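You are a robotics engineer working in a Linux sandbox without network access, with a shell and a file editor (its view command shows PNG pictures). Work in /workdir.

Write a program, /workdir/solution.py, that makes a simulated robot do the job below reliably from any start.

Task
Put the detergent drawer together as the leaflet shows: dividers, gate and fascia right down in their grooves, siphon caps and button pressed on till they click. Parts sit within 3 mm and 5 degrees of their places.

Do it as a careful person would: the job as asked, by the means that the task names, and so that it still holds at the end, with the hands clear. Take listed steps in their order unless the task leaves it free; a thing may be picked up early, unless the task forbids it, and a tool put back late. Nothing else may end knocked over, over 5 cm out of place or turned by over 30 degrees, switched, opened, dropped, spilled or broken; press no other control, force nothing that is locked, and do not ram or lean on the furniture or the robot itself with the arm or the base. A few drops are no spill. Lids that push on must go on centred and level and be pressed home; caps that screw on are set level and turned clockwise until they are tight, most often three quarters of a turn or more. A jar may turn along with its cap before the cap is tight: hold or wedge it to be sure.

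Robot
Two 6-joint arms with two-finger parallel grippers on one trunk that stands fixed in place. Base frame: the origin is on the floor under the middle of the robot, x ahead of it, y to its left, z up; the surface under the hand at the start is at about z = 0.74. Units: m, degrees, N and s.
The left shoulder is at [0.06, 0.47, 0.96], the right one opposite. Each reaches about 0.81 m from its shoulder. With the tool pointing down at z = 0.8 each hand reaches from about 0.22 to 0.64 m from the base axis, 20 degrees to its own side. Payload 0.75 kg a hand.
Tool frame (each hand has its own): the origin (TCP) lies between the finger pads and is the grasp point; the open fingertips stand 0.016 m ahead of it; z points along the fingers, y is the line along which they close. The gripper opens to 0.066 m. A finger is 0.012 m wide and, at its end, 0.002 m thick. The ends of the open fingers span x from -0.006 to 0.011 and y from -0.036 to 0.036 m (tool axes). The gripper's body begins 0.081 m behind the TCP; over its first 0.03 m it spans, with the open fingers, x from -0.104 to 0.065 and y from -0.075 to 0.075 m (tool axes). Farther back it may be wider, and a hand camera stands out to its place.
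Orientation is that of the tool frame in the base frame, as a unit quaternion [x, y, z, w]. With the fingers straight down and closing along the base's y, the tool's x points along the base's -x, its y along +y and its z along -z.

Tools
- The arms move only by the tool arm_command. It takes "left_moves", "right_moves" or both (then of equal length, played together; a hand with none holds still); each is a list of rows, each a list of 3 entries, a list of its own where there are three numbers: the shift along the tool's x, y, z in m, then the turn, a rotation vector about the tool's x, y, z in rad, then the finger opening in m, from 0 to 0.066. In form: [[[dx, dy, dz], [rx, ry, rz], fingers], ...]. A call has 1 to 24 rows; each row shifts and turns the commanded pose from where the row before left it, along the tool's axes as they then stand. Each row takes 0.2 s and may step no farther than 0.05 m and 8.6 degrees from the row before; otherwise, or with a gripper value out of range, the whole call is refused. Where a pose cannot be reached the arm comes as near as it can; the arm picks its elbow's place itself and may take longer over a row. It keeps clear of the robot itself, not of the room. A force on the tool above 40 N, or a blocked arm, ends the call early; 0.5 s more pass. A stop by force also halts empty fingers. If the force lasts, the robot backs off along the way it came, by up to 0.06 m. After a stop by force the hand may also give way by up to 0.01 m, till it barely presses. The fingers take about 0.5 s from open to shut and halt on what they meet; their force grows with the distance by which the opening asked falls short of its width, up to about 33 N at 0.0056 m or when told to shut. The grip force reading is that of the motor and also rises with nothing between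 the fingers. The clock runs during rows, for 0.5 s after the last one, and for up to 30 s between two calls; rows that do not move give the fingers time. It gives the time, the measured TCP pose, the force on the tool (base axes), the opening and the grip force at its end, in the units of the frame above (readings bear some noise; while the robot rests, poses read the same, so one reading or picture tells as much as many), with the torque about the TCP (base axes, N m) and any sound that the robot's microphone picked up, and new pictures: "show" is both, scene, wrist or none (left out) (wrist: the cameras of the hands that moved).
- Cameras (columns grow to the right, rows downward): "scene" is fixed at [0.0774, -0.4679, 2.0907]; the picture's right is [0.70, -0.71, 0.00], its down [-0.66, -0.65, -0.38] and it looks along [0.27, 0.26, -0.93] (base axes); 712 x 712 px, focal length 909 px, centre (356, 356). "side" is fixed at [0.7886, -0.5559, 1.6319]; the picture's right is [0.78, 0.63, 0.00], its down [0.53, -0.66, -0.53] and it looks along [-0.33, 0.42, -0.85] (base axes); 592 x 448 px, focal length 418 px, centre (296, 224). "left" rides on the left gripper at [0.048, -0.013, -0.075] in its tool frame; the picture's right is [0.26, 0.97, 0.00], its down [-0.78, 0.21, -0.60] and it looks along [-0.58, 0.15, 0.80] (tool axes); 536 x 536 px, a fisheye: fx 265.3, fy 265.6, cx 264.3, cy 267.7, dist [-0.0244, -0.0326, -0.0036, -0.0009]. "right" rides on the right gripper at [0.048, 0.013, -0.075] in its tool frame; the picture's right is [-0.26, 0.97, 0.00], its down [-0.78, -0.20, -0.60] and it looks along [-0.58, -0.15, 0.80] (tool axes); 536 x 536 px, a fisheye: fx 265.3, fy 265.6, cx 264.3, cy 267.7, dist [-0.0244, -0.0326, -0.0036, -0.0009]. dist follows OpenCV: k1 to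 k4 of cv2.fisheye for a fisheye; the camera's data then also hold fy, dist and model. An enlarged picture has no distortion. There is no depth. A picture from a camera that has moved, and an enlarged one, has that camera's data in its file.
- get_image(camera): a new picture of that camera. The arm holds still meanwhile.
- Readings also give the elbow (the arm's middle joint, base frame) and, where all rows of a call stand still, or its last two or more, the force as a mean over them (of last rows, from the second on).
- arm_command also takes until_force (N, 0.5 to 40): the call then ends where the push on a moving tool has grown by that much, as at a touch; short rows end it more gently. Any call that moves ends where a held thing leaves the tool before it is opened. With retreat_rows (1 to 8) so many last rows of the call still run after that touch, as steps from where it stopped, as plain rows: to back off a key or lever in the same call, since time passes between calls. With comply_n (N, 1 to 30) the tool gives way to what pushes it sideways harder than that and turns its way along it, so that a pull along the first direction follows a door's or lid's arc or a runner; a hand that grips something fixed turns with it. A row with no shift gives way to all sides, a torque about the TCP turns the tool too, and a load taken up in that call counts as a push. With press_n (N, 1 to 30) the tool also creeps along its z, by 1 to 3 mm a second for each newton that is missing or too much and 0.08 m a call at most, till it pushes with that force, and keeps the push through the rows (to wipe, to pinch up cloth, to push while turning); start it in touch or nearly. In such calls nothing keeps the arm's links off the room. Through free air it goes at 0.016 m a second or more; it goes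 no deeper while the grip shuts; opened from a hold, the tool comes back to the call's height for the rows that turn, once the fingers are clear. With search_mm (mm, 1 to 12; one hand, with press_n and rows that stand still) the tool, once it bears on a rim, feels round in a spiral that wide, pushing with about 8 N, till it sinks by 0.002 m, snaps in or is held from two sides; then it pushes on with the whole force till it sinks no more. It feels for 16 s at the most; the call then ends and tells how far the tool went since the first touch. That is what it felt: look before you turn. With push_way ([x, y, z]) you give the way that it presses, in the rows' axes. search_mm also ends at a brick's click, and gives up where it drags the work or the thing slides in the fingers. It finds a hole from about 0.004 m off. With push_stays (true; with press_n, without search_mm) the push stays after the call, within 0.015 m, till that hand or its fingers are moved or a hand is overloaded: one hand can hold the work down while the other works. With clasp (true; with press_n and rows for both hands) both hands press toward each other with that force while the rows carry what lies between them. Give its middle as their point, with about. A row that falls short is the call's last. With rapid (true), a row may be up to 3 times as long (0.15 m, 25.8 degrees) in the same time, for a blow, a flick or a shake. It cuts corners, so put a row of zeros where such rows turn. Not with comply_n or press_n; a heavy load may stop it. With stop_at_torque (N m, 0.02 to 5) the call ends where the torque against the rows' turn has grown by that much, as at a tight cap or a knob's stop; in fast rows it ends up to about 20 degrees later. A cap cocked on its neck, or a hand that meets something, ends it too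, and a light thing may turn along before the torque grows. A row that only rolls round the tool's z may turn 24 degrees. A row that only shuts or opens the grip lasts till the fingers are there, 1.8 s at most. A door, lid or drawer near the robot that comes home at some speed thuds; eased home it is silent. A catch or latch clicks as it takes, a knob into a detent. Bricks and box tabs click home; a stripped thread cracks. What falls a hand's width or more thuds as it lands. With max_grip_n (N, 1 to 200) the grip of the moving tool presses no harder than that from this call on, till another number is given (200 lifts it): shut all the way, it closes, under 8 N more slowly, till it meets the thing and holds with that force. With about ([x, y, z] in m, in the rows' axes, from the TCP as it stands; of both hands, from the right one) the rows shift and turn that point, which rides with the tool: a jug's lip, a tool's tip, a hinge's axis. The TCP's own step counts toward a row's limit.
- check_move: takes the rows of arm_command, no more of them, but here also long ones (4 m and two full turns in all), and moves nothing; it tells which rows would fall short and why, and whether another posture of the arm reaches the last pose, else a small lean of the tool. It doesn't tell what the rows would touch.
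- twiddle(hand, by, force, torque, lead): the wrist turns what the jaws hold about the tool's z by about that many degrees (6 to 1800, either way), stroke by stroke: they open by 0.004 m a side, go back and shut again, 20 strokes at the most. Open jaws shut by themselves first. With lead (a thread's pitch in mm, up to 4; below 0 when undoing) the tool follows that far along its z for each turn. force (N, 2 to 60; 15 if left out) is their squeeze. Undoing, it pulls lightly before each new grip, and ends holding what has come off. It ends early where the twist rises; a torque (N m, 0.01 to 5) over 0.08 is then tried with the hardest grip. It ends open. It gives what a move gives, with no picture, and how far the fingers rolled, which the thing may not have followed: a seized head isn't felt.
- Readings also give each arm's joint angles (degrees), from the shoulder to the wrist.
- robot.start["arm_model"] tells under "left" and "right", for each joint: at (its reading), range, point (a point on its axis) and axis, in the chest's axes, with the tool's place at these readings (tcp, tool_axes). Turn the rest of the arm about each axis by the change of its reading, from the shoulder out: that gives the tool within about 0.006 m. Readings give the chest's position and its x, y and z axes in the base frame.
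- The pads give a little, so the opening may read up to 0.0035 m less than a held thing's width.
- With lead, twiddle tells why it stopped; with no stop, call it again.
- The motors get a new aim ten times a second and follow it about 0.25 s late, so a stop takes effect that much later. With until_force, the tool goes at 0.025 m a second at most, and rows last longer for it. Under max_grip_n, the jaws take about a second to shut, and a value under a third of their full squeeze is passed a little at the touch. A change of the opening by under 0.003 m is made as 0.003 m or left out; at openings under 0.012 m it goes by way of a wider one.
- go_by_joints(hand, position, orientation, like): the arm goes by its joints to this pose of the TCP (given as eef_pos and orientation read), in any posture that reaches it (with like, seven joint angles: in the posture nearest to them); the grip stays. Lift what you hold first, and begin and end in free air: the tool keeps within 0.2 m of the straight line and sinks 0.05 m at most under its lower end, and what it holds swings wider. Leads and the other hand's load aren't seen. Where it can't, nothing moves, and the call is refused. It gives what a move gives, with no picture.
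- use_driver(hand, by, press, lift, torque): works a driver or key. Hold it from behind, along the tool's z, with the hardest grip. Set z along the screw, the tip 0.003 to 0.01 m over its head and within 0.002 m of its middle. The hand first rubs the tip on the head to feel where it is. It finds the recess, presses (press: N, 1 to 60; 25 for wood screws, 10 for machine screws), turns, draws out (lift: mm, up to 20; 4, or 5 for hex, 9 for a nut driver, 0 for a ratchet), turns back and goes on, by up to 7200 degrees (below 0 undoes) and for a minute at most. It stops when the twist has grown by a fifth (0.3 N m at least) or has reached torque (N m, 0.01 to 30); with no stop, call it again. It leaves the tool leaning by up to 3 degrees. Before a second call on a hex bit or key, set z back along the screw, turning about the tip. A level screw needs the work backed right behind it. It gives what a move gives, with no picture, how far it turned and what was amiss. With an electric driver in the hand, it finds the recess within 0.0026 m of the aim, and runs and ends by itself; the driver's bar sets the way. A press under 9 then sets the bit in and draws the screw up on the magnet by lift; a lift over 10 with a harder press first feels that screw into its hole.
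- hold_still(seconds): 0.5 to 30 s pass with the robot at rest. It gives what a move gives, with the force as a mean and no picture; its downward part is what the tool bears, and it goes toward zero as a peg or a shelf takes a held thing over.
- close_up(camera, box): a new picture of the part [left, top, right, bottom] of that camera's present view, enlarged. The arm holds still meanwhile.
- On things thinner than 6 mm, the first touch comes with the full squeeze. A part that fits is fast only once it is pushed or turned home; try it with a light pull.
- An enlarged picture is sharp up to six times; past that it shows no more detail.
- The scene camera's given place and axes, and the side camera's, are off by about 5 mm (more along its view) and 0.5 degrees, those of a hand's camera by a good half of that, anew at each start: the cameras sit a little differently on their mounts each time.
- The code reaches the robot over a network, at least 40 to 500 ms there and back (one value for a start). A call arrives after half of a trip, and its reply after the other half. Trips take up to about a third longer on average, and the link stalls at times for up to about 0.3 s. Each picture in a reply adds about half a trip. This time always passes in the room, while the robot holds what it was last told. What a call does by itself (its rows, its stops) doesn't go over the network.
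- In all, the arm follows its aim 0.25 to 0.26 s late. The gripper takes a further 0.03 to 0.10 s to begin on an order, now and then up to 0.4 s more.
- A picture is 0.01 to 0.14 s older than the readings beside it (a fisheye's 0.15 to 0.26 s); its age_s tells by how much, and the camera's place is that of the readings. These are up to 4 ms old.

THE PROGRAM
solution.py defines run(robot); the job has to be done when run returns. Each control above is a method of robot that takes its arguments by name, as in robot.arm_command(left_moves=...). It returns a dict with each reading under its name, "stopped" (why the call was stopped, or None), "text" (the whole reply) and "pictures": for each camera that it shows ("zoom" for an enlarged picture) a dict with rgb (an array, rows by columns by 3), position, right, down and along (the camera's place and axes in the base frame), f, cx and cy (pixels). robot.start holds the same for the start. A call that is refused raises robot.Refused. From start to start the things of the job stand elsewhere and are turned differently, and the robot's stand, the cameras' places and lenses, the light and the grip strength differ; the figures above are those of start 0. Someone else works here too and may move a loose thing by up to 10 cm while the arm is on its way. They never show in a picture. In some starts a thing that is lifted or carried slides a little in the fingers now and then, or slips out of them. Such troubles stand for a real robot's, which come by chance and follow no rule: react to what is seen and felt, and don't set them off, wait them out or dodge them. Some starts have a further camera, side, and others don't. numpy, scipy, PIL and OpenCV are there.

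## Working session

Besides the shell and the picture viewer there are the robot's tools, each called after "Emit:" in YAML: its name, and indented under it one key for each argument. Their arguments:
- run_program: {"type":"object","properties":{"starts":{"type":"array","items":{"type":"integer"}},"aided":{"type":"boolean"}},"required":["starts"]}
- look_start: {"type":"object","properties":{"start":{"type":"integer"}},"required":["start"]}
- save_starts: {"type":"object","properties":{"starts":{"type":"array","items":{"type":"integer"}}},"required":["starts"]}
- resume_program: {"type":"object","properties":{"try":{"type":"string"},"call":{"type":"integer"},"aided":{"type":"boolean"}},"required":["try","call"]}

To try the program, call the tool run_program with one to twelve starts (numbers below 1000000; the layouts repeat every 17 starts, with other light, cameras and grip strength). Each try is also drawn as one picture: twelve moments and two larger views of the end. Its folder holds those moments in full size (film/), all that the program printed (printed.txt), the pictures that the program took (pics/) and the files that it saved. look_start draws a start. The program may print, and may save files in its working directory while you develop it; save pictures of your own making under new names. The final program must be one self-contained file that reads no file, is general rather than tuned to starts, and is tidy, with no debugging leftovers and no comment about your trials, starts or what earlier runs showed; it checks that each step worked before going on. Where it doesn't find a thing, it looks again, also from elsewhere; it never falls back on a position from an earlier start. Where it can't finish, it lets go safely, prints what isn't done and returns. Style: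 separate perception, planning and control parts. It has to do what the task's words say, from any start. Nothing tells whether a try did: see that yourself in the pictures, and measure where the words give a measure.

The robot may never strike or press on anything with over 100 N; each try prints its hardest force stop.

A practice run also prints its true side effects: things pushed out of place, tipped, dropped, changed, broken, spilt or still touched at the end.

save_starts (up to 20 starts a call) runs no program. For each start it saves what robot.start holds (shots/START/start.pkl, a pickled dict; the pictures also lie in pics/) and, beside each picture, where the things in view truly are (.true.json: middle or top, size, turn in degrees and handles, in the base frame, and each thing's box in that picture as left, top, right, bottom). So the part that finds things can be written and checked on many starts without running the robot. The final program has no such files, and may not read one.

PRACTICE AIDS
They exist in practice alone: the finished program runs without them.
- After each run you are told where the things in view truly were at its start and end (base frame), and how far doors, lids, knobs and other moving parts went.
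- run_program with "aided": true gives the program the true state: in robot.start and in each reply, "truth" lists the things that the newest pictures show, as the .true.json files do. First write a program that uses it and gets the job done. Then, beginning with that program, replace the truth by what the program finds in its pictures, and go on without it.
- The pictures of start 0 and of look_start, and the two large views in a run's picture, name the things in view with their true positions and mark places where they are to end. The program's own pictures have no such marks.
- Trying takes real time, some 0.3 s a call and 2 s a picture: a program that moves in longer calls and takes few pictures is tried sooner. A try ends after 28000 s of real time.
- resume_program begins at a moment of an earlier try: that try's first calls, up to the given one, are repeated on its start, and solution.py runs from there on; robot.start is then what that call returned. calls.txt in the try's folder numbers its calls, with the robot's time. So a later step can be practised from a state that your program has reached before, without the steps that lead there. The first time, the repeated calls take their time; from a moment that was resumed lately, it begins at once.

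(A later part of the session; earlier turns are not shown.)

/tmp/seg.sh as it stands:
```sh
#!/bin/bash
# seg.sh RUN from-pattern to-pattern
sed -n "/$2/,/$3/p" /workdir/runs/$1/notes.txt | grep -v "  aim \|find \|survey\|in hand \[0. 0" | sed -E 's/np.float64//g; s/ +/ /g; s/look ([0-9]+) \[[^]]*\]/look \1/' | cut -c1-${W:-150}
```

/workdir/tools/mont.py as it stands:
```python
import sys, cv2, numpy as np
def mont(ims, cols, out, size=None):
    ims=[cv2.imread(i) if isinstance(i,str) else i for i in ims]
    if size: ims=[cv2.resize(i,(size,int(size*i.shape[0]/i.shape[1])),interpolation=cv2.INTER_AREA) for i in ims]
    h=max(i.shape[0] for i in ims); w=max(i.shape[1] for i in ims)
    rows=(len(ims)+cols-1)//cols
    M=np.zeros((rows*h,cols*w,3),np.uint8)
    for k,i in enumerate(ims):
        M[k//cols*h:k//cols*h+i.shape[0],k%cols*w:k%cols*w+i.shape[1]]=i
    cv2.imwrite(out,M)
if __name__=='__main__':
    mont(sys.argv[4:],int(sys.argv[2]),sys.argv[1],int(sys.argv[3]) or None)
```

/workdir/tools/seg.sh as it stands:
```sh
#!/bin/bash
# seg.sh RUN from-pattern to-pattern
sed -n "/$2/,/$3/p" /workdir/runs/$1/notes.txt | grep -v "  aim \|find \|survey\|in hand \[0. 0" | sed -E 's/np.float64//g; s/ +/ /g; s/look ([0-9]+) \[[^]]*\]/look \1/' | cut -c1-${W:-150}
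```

Emit:
run_program:
  starts: [86,92,100,89,98,96,97,101]

```text
start 86: the program ran to its end; ended at 987 s after 490 calls; force stops 0; side effects: none; picture: runs/039_start86/film.png
truly, at the start (base frame, m): detergent drawer middle [0.469, -0.045, 0.764], turned 58.0 degrees; long divider middle [0.574, -0.352, 0.771], turned -99.0 degrees; short divider middle [0.55, 0.217, 0.771], turned -88.0 degrees; short divider middle [0.553, 0.152, 0.771], turned -88.0 degrees; liquid gate middle [0.442, 0.18, 0.776], turned -88.0 degrees; softener cover middle [0.495, -0.339, 0.759], turned -99.0 degrees; drawer fascia middle [0.498, 0.283, 0.784], turned -88.0 degrees; siphon cap middle [0.372, -0.262, 0.754], turned 176.0 degrees; siphon cap middle [0.386, -0.297, 0.757], turned 26.0 degrees; release button middle [0.355, -0.371, 0.754], turned -66.0 degrees; divider board middle [0.5, 0.22, 0.75], turned -88.0 degrees
truly, at the end (base frame, m): detergent drawer middle [0.416, -0.051, 0.764], turned -93.0 degrees; long divider middle [0.416, -0.05, 0.766], turned -93.0 degrees; short divider middle [0.442, -0.09, 0.766], turned -93.0 degrees; short divider middle [0.445, -0.016, 0.766], turned 87.0 degrees; liquid gate middle [0.388, -0.039, 0.771], turned 88.0 degrees; softener cover middle [0.442, -0.089, 0.792], turned -93.0 degrees; drawer fascia middle [0.421, 0.067, 0.775], turned -93.0 degrees; siphon cap middle [0.441, -0.127, 0.766], turned 26.0 degrees; siphon cap middle [0.444, -0.053, 0.766], turned -7.0 degrees; release button middle [0.384, -0.148, 0.785], turned 87.0 degrees
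the left arm cannot go that way
The drawer is put together.

start 92: the program ran to its end; ended at 848 s after 449 calls; force stops 0; side effects: none; picture: runs/039_start92/film.png
truly, at the start (base frame, m): detergent drawer middle [0.451, -0.022, 0.764], turned 8.0 degrees; long divider middle [0.583, -0.301, 0.771], turned -86.0 degrees; short divider middle [0.516, 0.27, 0.771], turned -78.0 degrees; short divider middle [0.529, 0.206, 0.771], turned -78.0 degrees; liquid gate middle [0.415, 0.215, 0.776], turned -78.0 degrees; softener cover middle [0.513, -0.195, 0.759], turned 88.0 degrees; drawer fascia middle [0.453, 0.326, 0.784], turned -78.0 degrees; siphon cap middle [0.366, -0.212, 0.755], turned -173.0 degrees; siphon cap middle [0.403, -0.278, 0.757], turned 19.0 degrees; release button middle [0.407, -0.35, 0.757], turned 91.0 degrees; divider board middle [0.466, 0.264, 0.75], turned -78.0 degrees; yellow t-shirt middle [0.725, 0.514, 0.775], its own corners (two of the hem, then the upper outer ends) [[0.73, 0.594, 0.742], [0.748, 0.518, 0.741], [0.627, 0.497, 0.741], [0.798, 0.574, 0.743]], the middle of its top edge [0.672, 0.422, 0.742], 17% lying open; siphon board middle [0.498, -0.307, 0.751], turned -86.0 degrees
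truly, at the end (base frame, m): detergent drawer middle [0.464, -0.018, 0.764], turned -64.0 degrees; long divider middle [0.464, -0.018, 0.766], turned -64.0 degrees; short divider middle [0.507, -0.04, 0.766], turned 116.0 degrees; short divider middle [0.473, 0.027, 0.766], turned 116.0 degrees; liquid gate middle [0.434, -0.022, 0.771], turned -64.0 degrees; softener cover middle [0.506, -0.04, 0.792], turned -64.0 degrees; drawer fascia middle [0.412, 0.087, 0.775], turned -64.0 degrees; siphon cap middle [0.523, -0.073, 0.766], turned 53.0 degrees; siphon cap middle [0.49, -0.007, 0.766], turned 39.0 degrees; release button middle [0.483, -0.12, 0.785], turned -64.0 degrees
The drawer is put together.

start 100: the program ran to its end; ended at 1095 s after 497 calls; force stops 0; side effects: none; picture: runs/039_start100/film.png
truly, at the start (base frame, m): detergent drawer middle [0.479, -0.132, 0.764], turned 39.0 degrees; long divider middle [0.552, -0.422, 0.771], turned -91.0 degrees; short divider middle [0.53, 0.155, 0.771], turned -93.0 degrees; short divider middle [0.527, 0.09, 0.771], turned -93.0 degrees; liquid gate middle [0.419, 0.127, 0.776], turned -93.0 degrees; softener cover middle [0.476, -0.445, 0.759], turned 91.0 degrees; drawer fascia middle [0.466, 0.273, 0.784], turned 68.0 degrees; siphon cap middle [0.36, -0.309, 0.757], turned 107.0 degrees; siphon cap middle [0.357, -0.404, 0.757], turned 38.0 degrees; release button middle [0.354, -0.494, 0.757], turned 47.0 degrees; siphon board middle [0.45, -0.401, 0.751], turned -87.0 degrees; divider board middle [0.481, 0.162, 0.75], turned -93.0 degrees; drawer leaflet middle [0.767, -0.156, 0.873], turned -83.0 degrees
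truly, at the end (base frame, m): detergent drawer middle [0.419, -0.139, 0.764], turned -101.0 degrees; long divider middle [0.419, -0.139, 0.766], turned -101.0 degrees; short divider middle [0.454, -0.109, 0.766], turned 79.0 degrees; short divider middle [0.44, -0.181, 0.766], turned 79.0 degrees; liquid gate middle [0.393, -0.124, 0.771], turned 79.0 degrees; softener cover middle [0.439, -0.181, 0.792], turned 79.0 degrees; drawer fascia middle [0.441, -0.023, 0.775], turned -101.0 degrees; siphon cap middle [0.432, -0.218, 0.766], turned -10.0 degrees; siphon cap middle [0.446, -0.145, 0.766], turned 92.0 degrees; release button middle [0.373, -0.231, 0.785], turned -101.0 degrees
the cap is not where it was
The drawer is put together.

start 89: the program ran to its end; ended at 906 s after 484 calls; force stops 0; side effects: none; picture: runs/039_start89/film.png
truly, at the start (base frame, m): detergent drawer middle [0.476, -0.039, 0.764], turned -138.0 degrees; long divider middle [0.491, -0.379, 0.771], turned -85.0 degrees; short divider middle [0.48, 0.217, 0.771], turned -92.0 degrees; short divider middle [0.478, 0.152, 0.771], turned -92.0 degrees; liquid gate middle [0.369, 0.187, 0.776], turned -92.0 degrees; softener cover middle [0.415, -0.382, 0.759], turned -102.0 degrees; drawer fascia middle [0.454, 0.334, 0.784], turned 98.0 degrees; siphon cap middle [0.357, -0.227, 0.757], turned -162.0 degrees; siphon cap middle [0.313, -0.299, 0.757], turned -99.0 degrees; release button middle [0.329, -0.45, 0.757], turned 147.0 degrees; divider board middle [0.43, 0.223, 0.75], turned -92.0 degrees; siphon board middle [0.418, -0.33, 0.751], turned -86.0 degrees; drawer leaflet middle [0.721, -0.141, 0.873], turned -89.0 degrees; yellow t-shirt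 middle [0.675, 0.464, 0.775], its own corners (two of the hem, then the upper outer ends) [[0.68, 0.544, 0.742], [0.698, 0.468, 0.741], [0.577, 0.447, 0.741], [0.748, 0.524, 0.743]], the middle of its top edge [0.622, 0.372, 0.742], 17% lying open
truly, at the end (base frame, m): detergent drawer middle [0.4, -0.038, 0.764], turned -98.0 degrees; long divider middle [0.4, -0.038, 0.766], turned -98.0 degrees; short divider middle [0.423, -0.08, 0.766], turned 82.0 degrees; short divider middle [0.433, -0.006, 0.766], turned -98.0 degrees; liquid gate middle [0.374, -0.024, 0.771], turned -98.0 degrees; softener cover middle [0.423, -0.08, 0.792], turned 82.0 degrees; drawer fascia middle [0.416, 0.078, 0.775], turned -98.0 degrees; siphon cap middle [0.418, -0.116, 0.766], turned 15.0 degrees; siphon cap middle [0.428, -0.043, 0.766], turned 3.0 degrees; release button middle [0.359, -0.132, 0.785], turned -98.0 degrees
The drawer is put together.

start 98: the program ran to its end; ended at 909 s after 494 calls; force stops 0; side effects: none; picture: runs/039_start98/film.png
truly, at the start (base frame, m): detergent drawer middle [0.432, -0.08, 0.764], turned 166.0 degrees; long divider middle [0.524, -0.315, 0.771], turned -91.0 degrees; short divider middle [0.444, 0.247, 0.771], turned -93.0 degrees; short divider middle [0.44, 0.182, 0.771], turned -93.0 degrees; liquid gate middle [0.332, 0.22, 0.776], turned -93.0 degrees; softener cover middle [0.444, -0.314, 0.759], turned -91.0 degrees; drawer fascia middle [0.398, 0.317, 0.784], turned -93.0 degrees; siphon cap middle [0.31, -0.241, 0.754], turned -161.0 degrees; siphon cap middle [0.37, -0.288, 0.757], turned -69.0 degrees; release button middle [0.367, -0.459, 0.748], turned 130.0 degrees;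 divider board middle [0.394, 0.255, 0.75], turned -93.0 degrees; siphon board middle [0.439, -0.313, 0.751], turned -91.0 degrees; yellow t-shirt middle [0.675, 0.514, 0.775], its own corners (two of the hem, then the upper outer ends) [[0.68, 0.594, 0.742], [0.698, 0.518, 0.741], [0.577, 0.497, 0.741], [0.748, 0.574, 0.743]], the middle of its top edge [0.622, 0.422, 0.742], 17% lying open; drawer leaflet middle [0.732, 0.031, 0.873], turned -80.0 degrees
truly, at the end (base frame, m): detergent drawer middle [0.354, -0.058, 0.764], turned -103.0 degrees; long divider middle [0.354, -0.058, 0.766], turned -103.0 degrees; short divider middle [0.372, -0.101, 0.766], turned 77.0 degrees; short divider middle [0.389, -0.029, 0.766], turned 77.0 degrees; liquid gate middle [0.328, -0.042, 0.771], turned -103.0 degrees; softener cover middle [0.373, -0.101, 0.792], turned 77.0 degrees; drawer fascia middle [0.381, 0.057, 0.775], turned -103.0 degrees; siphon cap middle [0.364, -0.137, 0.766], turned -64.0 degrees; siphon cap middle [0.381, -0.065, 0.766], turned -61.0 degrees; release button middle [0.304, -0.148, 0.785], turned -103.0 degrees
The drawer is put together.

start 96: the program ran to its end; ended at 907 s after 474 calls; force stops 0; side effects: none; picture: runs/039_start96/film.png
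truly, at the start (base frame, m): detergent drawer middle [0.471, -0.011, 0.764], turned 179.0 degrees; long divider middle [0.592, -0.314, 0.771], turned -90.0 degrees; short divider middle [0.519, 0.193, 0.771], turned -99.0 degrees; short divider middle [0.509, 0.129, 0.771], turned -99.0 degrees; liquid gate middle [0.405, 0.179, 0.776], turned -99.0 degrees; softener cover middle [0.523, -0.445, 0.759], turned 89.0 degrees; drawer fascia middle [0.481, 0.268, 0.784], turned -99.0 degrees; siphon cap middle [0.423, -0.225, 0.757], turned -19.0 degrees; siphon cap middle [0.368, -0.289, 0.757], turned -37.0 degrees; release button middle [0.369, -0.415, 0.757], turned -147.0 degrees; divider board middle [0.471, 0.206, 0.75], turned -99.0 degrees; siphon board middle [0.485, -0.338, 0.751], turned -90.0 degrees
truly, at the end (base frame, m): detergent drawer middle [0.394, -0.057, 0.764], turned -101.0 degrees; long divider middle [0.394, -0.057, 0.766], turned -101.0 degrees; short divider middle [0.414, -0.099, 0.766], turned -101.0 degrees; short divider middle [0.428, -0.027, 0.766], turned 79.0 degrees; liquid gate middle [0.368, -0.041, 0.771], turned -101.0 degrees; softener cover middle [0.414, -0.1, 0.792], turned 79.0 degrees; drawer fascia middle [0.416, 0.059, 0.775], turned -101.0 degrees; siphon cap middle [0.407, -0.136, 0.766], turned -4.0 degrees; siphon cap middle [0.421, -0.063, 0.766], turned 3.0 degrees; release button middle [0.347, -0.148, 0.785], turned -101.0 degrees
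The drawer is put together.

start 97: the program ran to its end; ended at 1352 s after 638 calls; force stops 0; side effects: none; picture: runs/039_start97/film.png
truly, at the start (base frame, m): detergent drawer middle [0.432, -0.045, 0.764], turned -161.0 degrees; long divider middle [0.51, -0.375, 0.771], turned -97.0 degrees; short divider middle [0.455, 0.22, 0.771], turned -96.0 degrees; short divider middle [0.447, 0.155, 0.771], turned -96.0 degrees; liquid gate middle [0.342, 0.199, 0.776], turned -96.0 degrees; softener cover middle [0.431, -0.366, 0.759], turned -97.0 degrees; drawer fascia middle [0.412, 0.292, 0.784], turned -96.0 degrees; siphon cap middle [0.393, -0.259, 0.757], turned -11.0 degrees; siphon cap middle [0.311, -0.288, 0.756], turned 157.0 degrees; release button middle [0.346, -0.475, 0.757], turned -44.0 degrees; divider board middle [0.405, 0.23, 0.75], turned -96.0 degrees; siphon board middle [0.426, -0.365, 0.751], turned -97.0 degrees
truly, at the end (base frame, m): detergent drawer middle [0.373, -0.033, 0.764], turned -106.0 degrees; long divider middle [0.373, -0.033, 0.766], turned -106.0 degrees; short divider middle [0.41, -0.006, 0.766], turned 74.0 degrees; short divider middle [0.389, -0.077, 0.766], turned -106.0 degrees; liquid gate middle [0.348, -0.015, 0.771], turned 74.0 degrees; softener cover middle [0.39, -0.077, 0.792], turned -106.0 degrees; drawer fascia middle [0.406, 0.08, 0.775], turned -106.0 degrees; siphon cap middle [0.4, -0.042, 0.766], turned -27.0 degrees; siphon cap middle [0.379, -0.113, 0.766], turned 85.0 degrees; release button middle [0.319, -0.12, 0.785], turned -106.0 degrees
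the right arm was stopped: stopped in row 10 (right hand): the held thing left the tool; the commanded pose is now the measured one
the cap is not where it was
The drawer is put together.

start 101: the program ran to its end; ended at 619 s after 280 calls; force stops 0; side effects: dd cross0 is still touched; picture: runs/039_start101/film.png
truly, at the start (base frame, m): detergent drawer middle [0.448, -0.152, 0.764], turned 139.0 degrees; long divider middle [0.52, -0.438, 0.771], turned -90.0 degrees; short divider middle [0.504, 0.108, 0.771], turned -94.0 degrees; short divider middle [0.499, 0.044, 0.771], turned -94.0 degrees; liquid gate middle [0.392, 0.084, 0.776], turned -94.0 degrees; softener cover middle [0.44, -0.438, 0.759], turned -90.0 degrees; drawer fascia middle [0.457, 0.213, 0.784], turned 96.0 degrees; siphon cap middle [0.303, -0.318, 0.748], turned -167.0 degrees; siphon cap middle [0.335, -0.431, 0.757], turned 164.0 degrees; release button middle [0.339, -0.551, 0.757], turned 83.0 degrees; divider board middle [0.455, 0.117, 0.75], turned -94.0 degrees; siphon board middle [0.435, -0.438, 0.751], turned -90.0 degrees
truly, at the end (base frame, m): detergent drawer middle [0.387, -0.061, 0.764], turned -2.0 degrees; long divider middle [0.387, -0.061, 0.766], turned -2.0 degrees; short divider middle [0.051, 0.216, 1.061], turned -2.0 degrees; short divider middle [0.499, 0.044, 0.771], turned -94.0 degrees; liquid gate middle [0.392, 0.084, 0.776], turned -94.0 degrees; softener cover middle [0.44, -0.438, 0.759], turned -90.0 degrees; drawer fascia middle [0.457, 0.213, 0.784], turned 96.0 degrees; siphon cap middle [0.303, -0.317, 0.748], turned -167.0 degrees; siphon cap middle [0.335, -0.429, 0.757], turned 78.0 degrees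; release button middle [0.339, -0.551, 0.757], turned 84.0 degrees
the short divider is not the right way round in the fingers
there is no way to get the short divider to its place
there is no way to get the short divider to its place
there is no way to get the short divider to its place
there is no way to get the short divider to its place
there is no way to get the short divider to its place
there is no room to lay down the short divider
there is no room to lay down the short divider
there is no room to lay down the short divider
Not done: short divider, short divider, gate, cap, cap, cover, button, fascia
```

```bash
cd /workdir && tools/seg.sh 039_start101 "done long" "no way" | cut -c1-200 | head -90
```

```text
[50 118s] checkpoint done long divider
[50 118s] next short divider -6.9 -6.9 best -1.5
[50 118s] station [ 0.39 -0.06] -1 -1.7 -1.3
[53 134s] look 11 drawe:0.76 sipho:0.72 divid:0.69 cover:0.70 long :0.49
[53 134s] slide to [ 0.39 -0.06] -0.9442826930412594 16
[53 134s] take drawer right -9.04 lean 0.0 [-72.2 56.5 46. ] 0.003 0.013000000000000001
[56 139s] look 12 drawe:0.80 sipho:0.77 cover:0.86 long :0.38
[58 143s] look 13 drawe:0.77 sipho:0.80 long :0.48
[60 147s] gripped [ 0.01 -0.84 -0.2 ] 0.0025
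[67 166s] look 14 drawe:0.75 sipho:0.71 divid:0.82 cap:0.47 long :0.53 short:0.41
[67 166s] cap end 40 0.78 0.89 0.4 0.09 0.06
[67 166s] slid to [ 0.39 -0.06] -0.9464759376798669
[67 166s] next short divider -1.3 -1.6 best -1.5
[71 182s] look 15 drawe:0.61 divid:0.69 gate:0.47 long :0.51 fasci:0.46 short:0.41 short:0.39
[71 182s] take short divider left -1.26 lean 15.0 [ 4.52 -0. 41.04] 0.003 0.013000000000000001
[74 188s] look 16 drawe:0.44 divid:0.69 gate:0.37 short:0.61 short:0.58
[76 191s] look 17 drawe:0.50 divid:0.67 gate:0.48 short:0.75 short:0.53
[81 204s] gripped [ 0.34 0.23 -0.04] 0.0019
[84 206s] look 18 drawe:0.64 divid:0.57 long :0.69 fasci:0.20 short:0.61 short:0.50
[86 220s] checkpoint hover
[87 220s] look 19 drawe:0.67 long :0.80 short:0.36
[87 220s] rel [ 1.18 5.5 32.76 1.33 5.29 37.55] 21.2
[89 224s] look 20 drawe:0.66 long :0.68 short:0.37
[89 224s] rel [ 1.97 7.43 7.63 2.08 7.24 12.11] 3.5
[93 232s] look 21 drawe:0.65 long :0.80 short:0.42
[93 232s] rel [ 0.17 3.04 3.08 -0.1 2.97 5.78] 1.8
[95 235s] look 22 drawe:0.64 long :0.56 short:0.36
[95 235s] rel [0.19 2.82 3.1 0.01 2.7 6.6 ] 2.0
[98 241s] look 23 drawe:0.64 long :0.54 short:0.32
[98 241s] rel [ 0.15 2.83 3.37 -0.08 2.73 6.72] 2.1
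[100 244s] look 24 drawe:0.63 long :0.53 short:0.28
[100 244s] rel [1.12 3.26 3.43 1.08 3.1 7.55] 1.9
[103 250s] look 25 drawe:0.63 long :0.46 short:0.30
[103 250s] rel [-0.48 3.09 3.17 -0.68 2.97 6.75] 1.8
[106 255s] look 26 drawe:0.63 long :0.54 short:0.27
[106 255s] rel [0.47 2.45 2.66 0.15 2.34 6.08] 2.0
[108 259s] look 27 drawe:0.63 long :0.55 short:0.23
[108 259s] rel [0.17 5.04 2.37 0.51 4.75 7.91] 0.9
[110 262s] look 28 drawe:0.61 long :0.52 short:0.31
[110 262s] rel [ 0.16 -2.48 -6.62 0.26 -2.81 -0.7 ] 0.8
[112 264s] look 29 drawe:0.61 long :0.52 short:0.30
[112 264s] rel [ 0.08 -2.34 -8.1 0.04 -2.72 -1.8 ] 1.5
[112 264s] down 0.0005
[114 269s] look 30 drawe:0.59 long :0.51 short:0.39
[114 269s] rel [ 2.33 -12.47 -12.14 -0.27 -12.55 -13.24] 4.8
[117 276s] look 31 drawe:0.68 divid:0.50 long :0.67 short:0.29
[117 276s] rel [ 0.91 9.03 31.65 0.43 8.72 37.34] 18.0
[119 280s] look 32 drawe:0.65 long :0.60 short:0.27
[119 280s] rel [ 0.34 9.88 6.71 0.07 9.63 11.79] 1.8
[122 285s] look 33 drawe:0.63 long :0.76 short:0.33
[122 285s] rel [-0.48 5.35 2.06 -0.23 4.89 9.02] 1.1
[124 289s] look 34 drawe:0.59 long :0.54 short:0.28
[124 289s] rel [-0.65 -2.43 -7.98 -0.11 -2.98 -0.42] 1.3
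[127 295s] look 35 drawe:0.67 divid:0.61 long :0.61 short:0.34
[127 295s] rel [ 0.72 6.62 29.23 0.18 6.53 32.33] 17.5
[129 299s] look 36 drawe:0.64 divid:0.33 long :0.61 short:0.29
[129 299s] rel [-1.42 9.73 6.72 -1.18 9.46 12.02] 1.1
[132 304s] look 37 drawe:0.63 long :0.62 short:0.33
[132 304s] rel [-1.57 8.5 1.6 -1.01 7.97 9.03] 2.2
[135 310s] look 38 drawe:0.65 divid:0.49 long :0.61 short:0.34
[135 310s] rel [-1.52 4.9 4.63 -1.37 4.84 7.3 ] 3.3
[137 313s] look 39 drawe:0.66 divid:0.38 long :0.60 short:0.33
[137 313s] rel [-1.23 9.2 2.49 -1.16 8.84 8.7 ] 2.2
[139 316s] look 40 drawe:0.64 divid:0.53 long :0.54 short:0.33
[139 316s] rel [-0. 6.33 2.48 0.23 6.14 6.96] 1.7
[141 319s] look 41 drawe:0.65 divid:0.57 long :0.60 short:0.33
[141 319s] rel [-1.28 5.16 4.31 -1.71 5.1 6.85] 2.8
[143 323s] look 42 drawe:0.67 divid:0.41 long :0.61 short:0.30
[143 323s] rel [-0.63 9.08 2.55 -0.58 8.75 8.45] 2.0
[145 326s] look 43 drawe:0.65 divid:0.52 long :0.60 short:0.28
[145 326s] rel [-2.48 8.22 1.78 -0.64 7.74 8.65] 2.8
[147 329s] look 44 drawe:0.68 divid:0.65 long :0.58 short:0.33
[147 329s] rel [ 0.34 7.52 2.2 -0.66 7.36 6.19] 1.9
[149 332s] look 45 drawe:0.66 divid:0.68 long :0.59 short:0.33
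[149 332s] rel [-1.58 7.25 3.06 -1.49 7.07 7.44] 1.3
[151 336s] look 46 drawe:0.64 long :0.61 short:0.31
[151 336s] rel [-2.12 -0.93 -8.99 -1.95 -1.15 -4.06] 2.2
[151 336s] down 0.007818058326641286
[153 340s] look 47 drawe:0.59 long :0.57 short:0.22
[153 340s] rel [ 0.94 -12.11 -16.74 -1.83 -12.18 -17.22] 3.2
[156 347s] slid in hand [-2.08 0.04 5.38]
[156 347s] look 48 drawe:0.68 divid:0.61 long :0.58 short:0.18
[156 347s] rel [ 0.36 13.27 22.21 2.91 12.78 28.89] 10.2
[158 351s] look 49 drawe:0.67 divid:0.59 long :0.58 short:0.26
[158 351s] rel [ 1.72 5.91 7.19 -0.59 5.61 12.36] 2.3
[160 355s] look 50 drawe:0.65 divid:0.58 long :0.59 short:0.28
[160 355s] rel [1.87 2.12 3.59 1.24 1.92 8.13] 1.8
[163 360s] look 51 drawe:0.64 divid:0.60 long :0.58 short:0.29
[163 360s] rel [-0.47 3.09 2.94 -0.41 2.85 7.93] 2.1
[165 363s] look 52 drawe:0.64 divid:0.58 long :0.58 short:0.27
```

```bash
cd /workdir && cat src/55_stations.py
```

```text
MODEL_PLACE = flat_pose(0.4, 0, TABLE, 0)
POOR = -7.5


def flat_poses(xs, ys, yaws):
    """A grid of poses on the table."""
    poses = np.tile(np.array([flat_pose(0, 0, TABLE, yaw) for yaw in yaws]), (len(xs), len(ys), 1, 1, 1))
    poses[..., 0, 3], poses[..., 1, 3] = xs[:, None, None], ys[:, None]
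    return poses


def footprint(corners):
    """Points, a centimetre apart, over the rectangle that these corners cover."""
    low, high = corners.min(0), corners.max(0)
    xs, ys = (np.linspace(a, b, int((b - a) / 0.01) + 2) for a, b in zip(low[:2], high[:2]))
    return np.array(box(xs, ys, (0,)))


def placed(poses, points):
    return np.swapaxes(poses[..., :3, :3] @ points.T + poses[..., :3, 3:], -1, -2)


def as_far_as(steps, step):
    """The relief of the drawer, at a model place, with all that the leaflet puts in before this step."""
    parts = [Thing(s.name, MODEL_PLACE @ s.seat) for s in steps[:steps.index(step)]]
    return Relief([Thing("drawer", MODEL_PLACE)] + parts)


def step_quality(step, choices, relief, arms, stations):
    """How well a step can be done with the drawer at each of these stations."""
    best = np.full(len(stations), -np.inf)
    for choice in choices:
        quality = choice.quality + choice.leaving(MODEL_PLACE @ step.seat, relief, step.release)[0]
        quality = (quality + sight_quality(choice.arm, step.name, choice.grips)).ravel()
        rows = np.argsort(-quality)[:80]
        rows = rows[quality[rows] > -np.inf]
        if len(rows):
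            tools = stations[:, None] @ choice.tools(step.seat).reshape(-1, 4, 4)[rows]
            best = np.maximum(best, (quality[rows] + reach_quality(choice.arm, tools)).max(1))
    if step.clicks:
        tops = placed(stations, apply(step.seat, KINDS[step.name].top[None]))[:, 0]
        best += np.max([pressing_tools(arm, tops, (0, 180))[1].max(1) for arm in arms], 0)
    return best


class Stations:
    """Places to which the drawer can be slid, on a grid through the place where it stands."""

    CELL, TURN = 0.015, 10

    def __init__(self, world):
        drawer = world.drawer
        (x, y), yaw = drawer.pose()[:2, 3], heading(drawer.pose()[:3, 0])
        steps = [np.arange(min(round((low - at) / self.CELL), -1), max(round((high - at) / self.CELL), 1) + 1)
                 for at, low, high in ((x, 0.29, 0.56), (y, -0.22, 0.16))]
        steps.append(np.arange(-180, 180, self.TURN) // self.TURN)
        self.here = tuple(-axis[0] for axis in steps)
        self.axes = x + steps[0] * self.CELL, y + steps[1] * self.CELL, yaw + steps[2] * self.TURN
        self.poses = flat_poses(*self.axes)
        self.world = world
        self.relief = Relief(world.obstacles(but=world.with_parts(drawer)))
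        outline = footprint(drawer.kind.corners)
        self.outline = outline[(np.abs(outline) > np.abs(outline).max(0) - 0.002)[:, :2].any(1)]
        self.crowding = self._crowding(self.poses, self.outline)

    def _crowding(self, poses, outline):
        """From 0 with room all round, over 1 close to something, to 100 in its way or off the table."""
        points = placed(poses, outline)
        low, near, wide = (self.relief.under(points, margin).max(-1) - TABLE for margin in (2, 9, 25))
        inside = (points[..., 0] - self.world.edge[0] - self.world.edge[1] * points[..., 1]).min(-1)
        return 100.0 * ((low > 0.002) | (inside < 0.005)) + (near > 0.002) + 2 * (wide > 0.03) + (inside < 0.03)

    def qualities(self, step, choices, relief, arms):
        """How well a step can be done at every third station."""
        chosen = (self.crowding < 100) & (np.indices(self.crowding.shape).sum(0) % 3 == sum(self.here) % 3)
        chosen[self.here] = True
        quality = np.full(chosen.shape, -np.inf)
        quality[chosen] = step_quality(step, choices, relief, arms, self.poses[chosen])
        for part in self.world.loose(step.name):
            if not part.held:
                local = placed(np.linalg.inv(self.poses[chosen]), part.kind.skin[::8] @ part.pose()[:3, :3].T + part.pose()[:3, 3])
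                distance = norm(np.maximum(np.abs(local[..., :2]) - self.outline[:, :2].max(0), 0), axis=-1).min(1)
                quality[chosen] -= 5 * (1 - ramp(distance, 0.01, 0.055)) ** 2
        if step.name == "fascia":
            quality[chosen] += self.room_for_fascia(step, self.poses[chosen])
        return quality

    def room_for_fascia(self, step, poses):
        """From 0 where the fascia, which juts out and reaches down to the table, has room, to -inf where it has none."""
        crowding = self._crowding(poses, footprint(apply(step.seat, KINDS[step.name].corners)))
        return np.where(crowding < 100, -2 * crowding, -np.inf)

    def _tolls(self, choices):
        """For the best grips on the drawer: what it costs to be at each station with it."""
        ranked = sorted(((quality, choice, k) for choice in choices for k, quality in enumerate(choice.quality)),
                        key=lambda grip: -grip[0])[:60]
        near = ndimage.binary_dilation(self.crowding < 100) | (np.abs(
            np.moveaxis(np.indices(self.crowding.shape), 0, -1) - self.here).max(-1) < 3)
        tolls = np.full((len(ranked),) + near.shape, np.inf, np.float32)
        for toll, (_, choice, k) in zip(tolls, ranked):
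            toll[near] = 1 + 2 * self.crowding[near] - reach_quality(choice.arm, self.poses[near] @ choice.grips.poses[k])
        return ranked, tolls / 100

    def plan_slide(self, choices, qualities):
        """A grip on the drawer, and its way to where the first of the steps can be done and all suit best; or None."""
        if not choices:
            return None
        overall = 0.3 * self.crowding
        for rank, quality in enumerate(q for q in qualities if q.max() > -np.inf):
            overall = overall + (0.85 ** (rank - 1) if rank else 2) * np.clip(quality.max() - quality, 0.7, 5 if rank else 10)
        possible = qualities[0] > -np.inf
        ranked, tolls = self._tolls(choices)
        costs = np.full(tolls.shape, np.inf, np.float32)
        costs[(slice(None),) + self.here] = [-0.5 * quality for quality, _, _ in ranked]
        for _ in range(40):
            neighbours = ndimage.minimum_filter(costs, footprint=ndimage.generate_binary_structure(3, 1)[None], mode="nearest")
            costs = np.minimum(costs, neighbours + tolls)
        cells = np.moveaxis(np.indices(possible.shape), 0, -1)
        ideal = cells.reshape(-1, 3)[np.argmin(np.where(possible, overall, np.inf))]
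        total = costs + np.where(possible, overall, 1000 + self.crowding + np.abs(cells - ideal).sum(-1))
        grip, *cell = np.unravel_index(total.argmin(), total.shape)
        way = [tuple(cell)]
        while way[-1] != self.here:
            around = [tuple(np.clip(np.add(way[-1], move), 0, np.array(possible.shape) - 1)) for move in box(*[(-1, 0, 1)] * 3)]
            way.append(min(around, key=lambda cell: costs[grip][cell]))
        if len(way) == 1:
            return None
        marks = np.array([[axis[k] for axis, k in zip(self.axes, cell)] for cell in way[::-1]])
        marks[1:-1] = (marks[:-2] + 2 * marks[1:-1] + marks[2:]) / 4
        plan = Plan(-total.min(), ranked[grip][1], ranked[grip][2], self.poses[tuple(cell)])
        plan.way, plan.cell = [flat_pose(x, y, TABLE, yaw) for x, y, yaw in marks], tuple(cell)
        return plan


def free_spots(world, relief, kind, rest):
    """Poses in which a thing rests so on a level spot, and how much room there is around each."""
    spots = flat_poses(np.arange(0.27, 0.6, 0.025), np.arange(-0.5, 0.5, 0.025), np.arange(0, 360, 22.5)).reshape(-1, 4, 4)
    T = kind.resting(rest, 0, 0, 0)
    points = placed(spots, footprint(apply(T, kind.corners)))
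    floor = ground(world.boards, spots[:, :3, 3])
    flat = (relief.under(points, 10).max(1) < floor + 0.002) & (relief.under(points, 1).min(1) > floor - 0.002)
    flat &= points[..., 0].min(1) > world.edge[0] + 0.04
    goals = spots[flat] @ T
    goals[:, 2, 3] += floor[flat] - TABLE
    quality = -sum(ramp(relief.under(points[flat], margin).max(1) - floor[flat], 0.003, 0.04) for margin in (20, 35, 55))
    for part in set(world.loose()) & set(relief.bodies):
        quality -= 2 * (1 - ramp(norm(points[flat] - part.middle(), axis=-1).min(1) - part.kind.radius, 0.03, 0.08))
    quality -= 2 * ramp(np.abs(goals[:, 1, 3]), 0.3, 0.5)
    rows = np.argsort(-quality + 0.3 * np.random.default_rng(0).random(len(quality)))[:1200]
    return goals[rows], quality[rows]


def plan_setting_down(arms, step, choices, step_relief, world):
    """A way to put a part down so that it can be taken to its seat from there; or None."""
    kind, grips = KINDS[step.name], GRIPS[step.name]
    thing = max(choices, key=lambda choice: choice.quality.max()).thing
    choices = [choice for choice in choices if choice.thing is thing]
    others = world.obstacles(but=[thing])
    relief = Relief(others)
    onward = leaving_quality(MODEL_PLACE @ step.seat @ grips.poses, grips.widths, step_relief, step.release)[0]
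    onward = np.tile(onward.reshape(kind.turns, -1).max(0), kind.turns)
    offers = []
    for rest in kind.steady:
        T = kind.resting(rest, 0, 0, 0)
        goals, quality = free_spots(world, relief, kind, rest)
        again = taking_quality(MODEL_PLACE @ T @ grips.poses, grips, Relief([]), Relief([Thing(step.name, MODEL_PLACE @ T)]))
        again += onward + sight_quality(arms[0], step.name, grips)
        rows = np.argsort(-again)[:60]
        quality += np.max([(again[rows] + reach_quality(arm, goals[:, None] @ grips.poses[rows])).max(1) for arm in arms], 0)
        there = np.full(len(goals), -np.inf)
        for choice in choices:
            first = (choice.quality + choice.leaving(MODEL_PLACE @ T, Relief([]), 0.002)[0]).ravel()
            rows = np.argsort(-first)[:60]
            tools = goals[:, None] @ choice.tools(np.eye(4)).reshape(-1, 4, 4)[rows]
            there = np.maximum(there, (first[rows] + reach_quality(choice.arm, tools)).max(1))
        offers += [offer for offer in zip(quality + there, goals) if offer[0] > -np.inf]
    for _, goal in sorted(offers, key=lambda offer: -offer[0])[:40]:
        plan = plan_move(choices, goal, relief, 0.002, by_sight=False)
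        if plan:
            there = Thing(step.name, plan.goal)
            if any(np.isfinite(choice.leaving(MODEL_PLACE @ step.seat, step_relief, step.release)[0][:, choice.grips.seats]).any()
                   for choice in choices_for(arms, [there], others + [there])):
                return plan
    return None


def plan_clearing(world, arms, steps, step):
    """A way to put aside another part that keeps the gripper from this step's part; or None."""
    def ease(but):
        return max((choice.quality.max() for choice in choices_for(arms, wanted, world.obstacles(but))), default=-100)

    wanted = world.loose(step.name)
    near = [part for part in world.loose() if part not in wanted and not part.held
            and any(norm(part.middle() - thing.middle()) < part.kind.radius + thing.kind.radius + 0.08 for thing in wanted)]
    for part in sorted(near, key=lambda part: -ease([part])):
        choices = choices_for(arms, [part], world.obstacles())
        if choices and ease([part]) > ease([]) + 1 or ease(near) > ease([]) + 50:
            later = next(later for later in steps if later.name == part.name and not later.done)
            plan = choices and plan_setting_down(arms, later, choices, as_far_as(steps, later), world)
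            if plan:
                return plan
    return None


def plan_seating(world, arms, step, station):
    """The best way to take a step's part to its seat, were the drawer at this station; or None."""
    drawer = world.drawer
    here, drawer.frame.T = drawer.frame.T, station
    try:
        choices = choices_for(arms, world.loose(step.name), world.obstacles())
        return plan_move(choices, station @ step.seat, Relief(world.obstacles()), step.release)
    finally:
        drawer.frame.T = here


def plan_sliding(world, arms, step, stations, qualities):
    """A way to slide the drawer to a station that keeps its promise when all around it is counted in; or None."""
    choices, quality, cells = choices_for(arms, [world.drawer], world.obstacles()), qualities[0], np.indices(qualities[0].shape)
    for _ in range(12):
        slide = stations.plan_slide(choices, qualities)
        if not slide or quality[slide.cell] == -np.inf:
            return slide
        there = plan_seating(world, arms, step, slide.goal)
        worth = there.quality if there else -np.inf
        note("  station", slide.goal[:2, 3], round(heading(slide.goal[:3, 0])), quality[slide.cell].round(1), round(worth, 1))  #DEV
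        if worth > quality[slide.cell] - 2:
            return slide
        near = (np.abs(np.moveaxis(cells, 0, -1) - slide.cell) <= (3, 3, 2)).all(-1)
        near[stations.here] = False
        quality[near] = np.minimum(quality[near], worth)
        if not quality[stations.here] < quality.max() - 2.5:
            break
    return None


def plan_next(world, arms, steps, step, done_before):
    """What to do next for a step, and the plan: "seat" its part, "slide" the drawer, "set down" or "clear" a part."""
    def want(step):
        anywhere = world.obstacles(but=world.with_parts(world.drawer))
        return step, choices_for(arms, world.loose(step.name), anywhere), as_far_as(steps, step), arms

    choices, step_relief = choices_for(arms, world.loose(step.name), world.obstacles()), as_far_as(steps, step)
    plan, stations = plan_seating(world, arms, step, world.drawer.pose()), Stations(world)
    quality = stations.qualities(*want(step))
    if step.name == "fascia" and stations.room_for_fascia(step, world.drawer.pose()[None]) == -np.inf and done_before.count("slide") < 4:
        plan = None
    if not plan:
        quality[stations.here] = -np.inf
    note("next", step.name, plan and round(plan.quality, 1), quality[stations.here].round(1), "best", quality.max().round(1))  #DEV
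    if quality.max() < POOR and "clear" not in done_before:
        detour = plan_clearing(world, arms, steps, step)
        if detour:
            return "clear", detour
    if quality.max() < POOR and choices and "set down" not in done_before:
        detour = plan_setting_down(arms, step, choices, step_relief, world)
        if detour and detour.quality > quality.max() + 1.5:
            return "set down", detour
    if quality[stations.here] < quality.max() - 2.5 and not (plan and "slide" in done_before):
        qualities = [quality] + [stations.qualities(*want(later)) for later in steps[steps.index(step) + 1:]]
        slide = plan_sliding(world, arms, step, stations, qualities)
        if slide:
            return "slide", slide
    if plan:
        return "seat", plan
    detour = choices and plan_setting_down(arms, step, choices, step_relief, world) or plan_clearing(world, arms, steps, step)
    if not detour:
        raise Trouble("there is no way to get the %s to its place" % step.name)
    return "set down", detour


def plan_freeing(world, arms, step):
    """A way to slide the drawer off whatever may be under its fascia; or None."""
    stations = Stations(world)
    room = stations.room_for_fascia(step, stations.poses) - np.where(stations.crowding < 100, 0, np.inf)
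    if room[stations.here] > min(room.max(), 0) - 1:
        return None
    room[stations.here] = -np.inf
    return stations.plan_slide(choices_for(arms, [world.drawer], world.obstacles()), [room])


def plan_again(world, plan, step):
    """The plan brought up to date with what was seen since; None if it has lost much of its worth."""
    relief = Relief(world.obstacles(but=[plan.thing]))
    choices = choices_for([plan.arm], [plan.thing], world.obstacles())
    if step:
        fresh = plan_move(choices, world.drawer.pose() @ step.seat, relief, step.release)
    else:
        fresh = plan_move(choices, plan.goal, relief, 0.002, by_sight=False)
    return fresh if fresh and fresh.quality > plan.quality - 3 else None


def plan_putting_away(world, arm):
    """The best free spot on which to lay down what an arm holds."""
    kind, relief = arm.holds.kind, Relief(world.obstacles())
    choices = choices_for([arm], [arm.holds], [])
    for limit, rest in itertools.product((0.002, 0.02), kind.rests):
        for goal in free_spots(world, relief, kind, rest)[0][:200]:
            plan = plan_move(choices, goal, relief, limit, by_sight=False)
            if plan:
                return plan
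    raise Trouble("there is no room to lay down the %s" % arm.holds.name)


def plan_end_views(arm, cap):
    """Tool poses, the best first, from which the hand's camera faces an end of a lying cap."""
    axis, start = cap.pose()[:3, 2], arm.tool()
    eye = arm.camera.frame.world()[:3, 3] - cap.middle()
    offers = []
    for offset in (0.08, -0.08, 0.11, -0.11, 0.14, -0.14):
        shift = (offset * unit(axis * (1, 1, 0)) - eye) * (1, 1, 0)
        sight = eye + shift - np.sign(offset) * 0.02 * axis
        facing, ahead = np.sign(offset) * unit(sight) @ axis, -unit(sight) @ arm.camera.frame.world()[:3, 2]
        tool = shifted(start, shift)
        quality = min(facing, 0.55) + 0.3 * min(ahead, 0.8) - norm(shift) / 3 + 0.04 * reach_quality(arm, tool[None])[0]
        if facing > 0.4 and quality > -np.inf:
            offers.append((quality, tool))
    return [tool for _, tool in sorted(offers, key=lambda offer: -offer[0])]


def plan_search(world, arms):
    """Arms and tool poses from which a hand's camera looks down on the boards and on the table between them."""
    spots = [board.middle() for board in world.boards]
    spots += [np.array([x, y, TABLE]) for x in (0.3, 0.5) for y in (-0.4, -0.2, 0, 0.2, 0.4)]
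    turns = np.array([pose(rotation=rot(Z, yaw) @ DOWN @ rot(Y, tilt)) for yaw in range(0, 360, 30) for tilt in (0, 15)])
    for spot in spots:
        offers = []
        for arm in arms:
            tools = turns.copy()
            tools[:, :3, 3] = spot - turns[:, :3, :3] @ apply(arm.camera.nominal, (0, -0.05, 0.25))
            offers += [(quality, arm, tool) for quality, tool in zip(reach_quality(arm, tools), tools)
                       if quality > -np.inf and not arm.holds]
        if offers:
            yield max(offers, key=lambda offer: offer[0])[1:]


class Entry:
    """A held part's way into its guide; poses and shifts of the part are in the drawer's frame."""

    def __init__(self, step, plan, drawer):
        self.step, self.arm, self.thing, self.drawer = step, plan.arm, plan.thing, drawer
        self.goal = inverse(drawer.pose()) @ plan.goal
        self.sight = (self.goal @ inverse(self.thing.frame.T) @ self.arm.camera.frame.T)[:3, 3] - self.goal[:3, 3]
        self.approach = max(step.approaches, key=lambda approach: approach.low @ self.sight)
        self.feet = np.array([self.approach.low, -self.approach.low]) @ self.goal[:3, :3]
        self.hedge(0, 0)

    def hedge(self, along, across):
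        """Moves the aim along and across the camera's line of sight, by so many times the play."""
        x, y = unit(self.sight[:2])
        shift = self.approach.play * (along * x - across * y, along * y + across * x)
        self.mouth = self.approach.start(shifted(self.goal, np.r_[shift, self.step.entry]))

    def way(self):
        return self.drawer.pose()[:3, :3] @ self.approach.way

    def tool_for(self, T):
        return self.drawer.pose() @ T @ inverse(self.thing.frame.T)

    def tool_before(self, distance):
        return self.tool_for(shifted(self.mouth, -distance * self.approach.way))

    def tool_aloft(self):
        return shifted(self.tool_before(0.009), 0.024 * Z)

    def feet_from(self, T):
        return apply(inverse(self.drawer.pose()) @ self.thing.pose(), self.feet) - apply(T, self.feet)

    def off_line(self):
        """How far the feet, going on as they are, would miss their marks, in shares of the play."""
        misses, way = self.feet_from(self.mouth), self.approach.way
        return np.abs((misses - misses[:, 2:] / way[2] * way)[:, :2] / self.approach.play).max()

    def depths(self):
        return self.step.entry - self.feet_from(self.goal)[:, 2]

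    def depth(self):
        return self.depths().min()

    def tips_over(self):
        """Whether the high corner hangs while the low one goes on, so that the part turns between the pads."""
        return np.subtract(*self.depths()) > np.ptp(apply(self.mouth, self.feet)[:, 2]) + 0.0015

    def in_guide(self):
        return np.abs(self.feet_from(self.goal)[:, :2]).max() < (0.007 if self.step.clicks else 0.0035)

    def region(self):
        guide = apply(self.drawer.pose() @ self.goal, self.thing.kind.corners)
        return np.vstack([self.thing.corners(), guide, cube(guide.mean(0), 0.04)])

    def detail(self):
        """What to enlarge besides: a small part, or the end of the fascia that enters first."""
        foot = apply(self.drawer.pose() @ self.mouth, self.feet[0])
        if self.step.clicks:
            return np.vstack([self.thing.corners(), cube(foot, 0.006)])
        if self.step.name == "fascia":
            return cube(foot + 0.02 * Z, 0.025)
```

```bash
cd /workdir && tools/seg.sh 039_start101 "look 52" "no way" | cut -c1-200 | head -40; cat tools/v.sh; rm -f view/a.png; tools/v.sh 039_start101 3 520 17 18 19 27 28 30
```

```text
[165 363s] look 52 drawe:0.64 divid:0.58 long :0.58 short:0.27
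[165 363s] rel [1.33 2.77 2.26 1.58 2.54 7.22] 1.3
[167 367s] look 53 drawe:0.57 long :0.60 short:0.28
[167 367s] rel [ 1.57 -5.92 -6.54 1.47 -6.17 -1.45] 1.3
[169 369s] look 54 drawe:0.58 long :0.58 short:0.27
[169 369s] rel [ 2.56 -7.07 -6.86 2.32 -7.28 -2.15] 3.0
[172 375s] slid in hand [ 1.33 -0.02 -2.37]
[172 375s] look 55 drawe:0.65 divid:0.61 long :0.55 short:0.27
[172 375s] rel [ 1.34 10.93 28.38 2.66 9.92 38.57] 15.6
[174 379s] look 56 drawe:0.68 divid:0.59 long :0.53 short:0.27
[174 379s] rel [ 0.1 10.13 5.24 0.16 9.87 10.47] 2.2
[176 382s] look 57 drawe:0.68 divid:0.80 long :0.54 short:0.27
[176 382s] rel [1.77 6.6 3.65 1.77 6.39 8.39] 1.4
[178 385s] look 58 drawe:0.67 long :0.51 short:0.29
[178 385s] rel [0.56 6.35 2.87 0.71 6.06 8.33] 0.6
[180 389s] look 59 drawe:0.65 long :0.52 short:0.30
[180 389s] rel [ 2.04 -1.86 -6.68 1.85 -2.14 -1.29] 1.9
[182 391s] look 60 drawe:0.66 long :0.54 short:0.28
[182 391s] rel [ 2.77 -2.89 -8.55 2.64 -3.17 -3.06] 3.1
[182 391s] down 0.01031218069969031
[184 396s] look 61 drawe:0.70 long :0.50 short:0.29
[184 396s] rel [ 3.99 -12.84 -15.6 1.21 -12.92 -15.86] 5.1
[187 402s] slid in hand [ 1.71 0.03 -2.06]
[187 402s] look 62 drawe:0.67 divid:0.67 long :0.52 short:0.13
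[187 402s] rel [-6.26 11.27 30.92 2.63 10.17 36.92] 17.3
[189 406s] look 63 drawe:0.73 divid:0.59 long :0.55 short:0.12
[189 406s] rel [-2.02 7.07 6.38 -2.1 6.82 11.45] 2.0
[192 412s] look 64 drawe:0.71 divid:0.68 long :0.54 short:0.14
[192 412s] rel [-0.61 5.5 1.78 -0.27 5.14 7.97] 2.4
[196 420s] look 65 drawe:0.71 long :0.54 short:0.16
[196 420s] rel [-0.86 4.43 2.39 -0.69 4.11 8.19] 1.0
[198 424s] in hand [ -1.64 0.64 -1.28 1.49 -16.32 -1.8 ]
[198 424s] look 66 drawe:0.67 long :0.46 short:0.49
[198 424s] rel [ -0.2 15.24 -17.65 -3.56 9.38 6.34] 25.4
[201 431s] slid in hand [ 2.79 0.28 -4.18]
[201 431s] look 67 drawe:0.71 long :0.43 short:0.52
[201 431s] rel [ 0.65 16.23 28.58 1.46 14.91 40.29] 13.5
[201 431s] TROUBLE the short divider is not the right way round in the fingers
[201 431s] checkpoint trouble
[211 444s] next short divider None -inf best -inf
#!/bin/bash
# v.sh RUN COLS SIZE n1 n2d ...
cd /workdir; r=$1; c=$2; s=$3; shift 3; rm -f view/a.png; f=""
for n in "$@"; do k=${n%d}; d=""; [ $k != $n ] && d=d; f="$f $(printf runs/$r/look%03d$d.jpg $k)"; done
python3 tools/mont.py view/a.png $c $s $f
```

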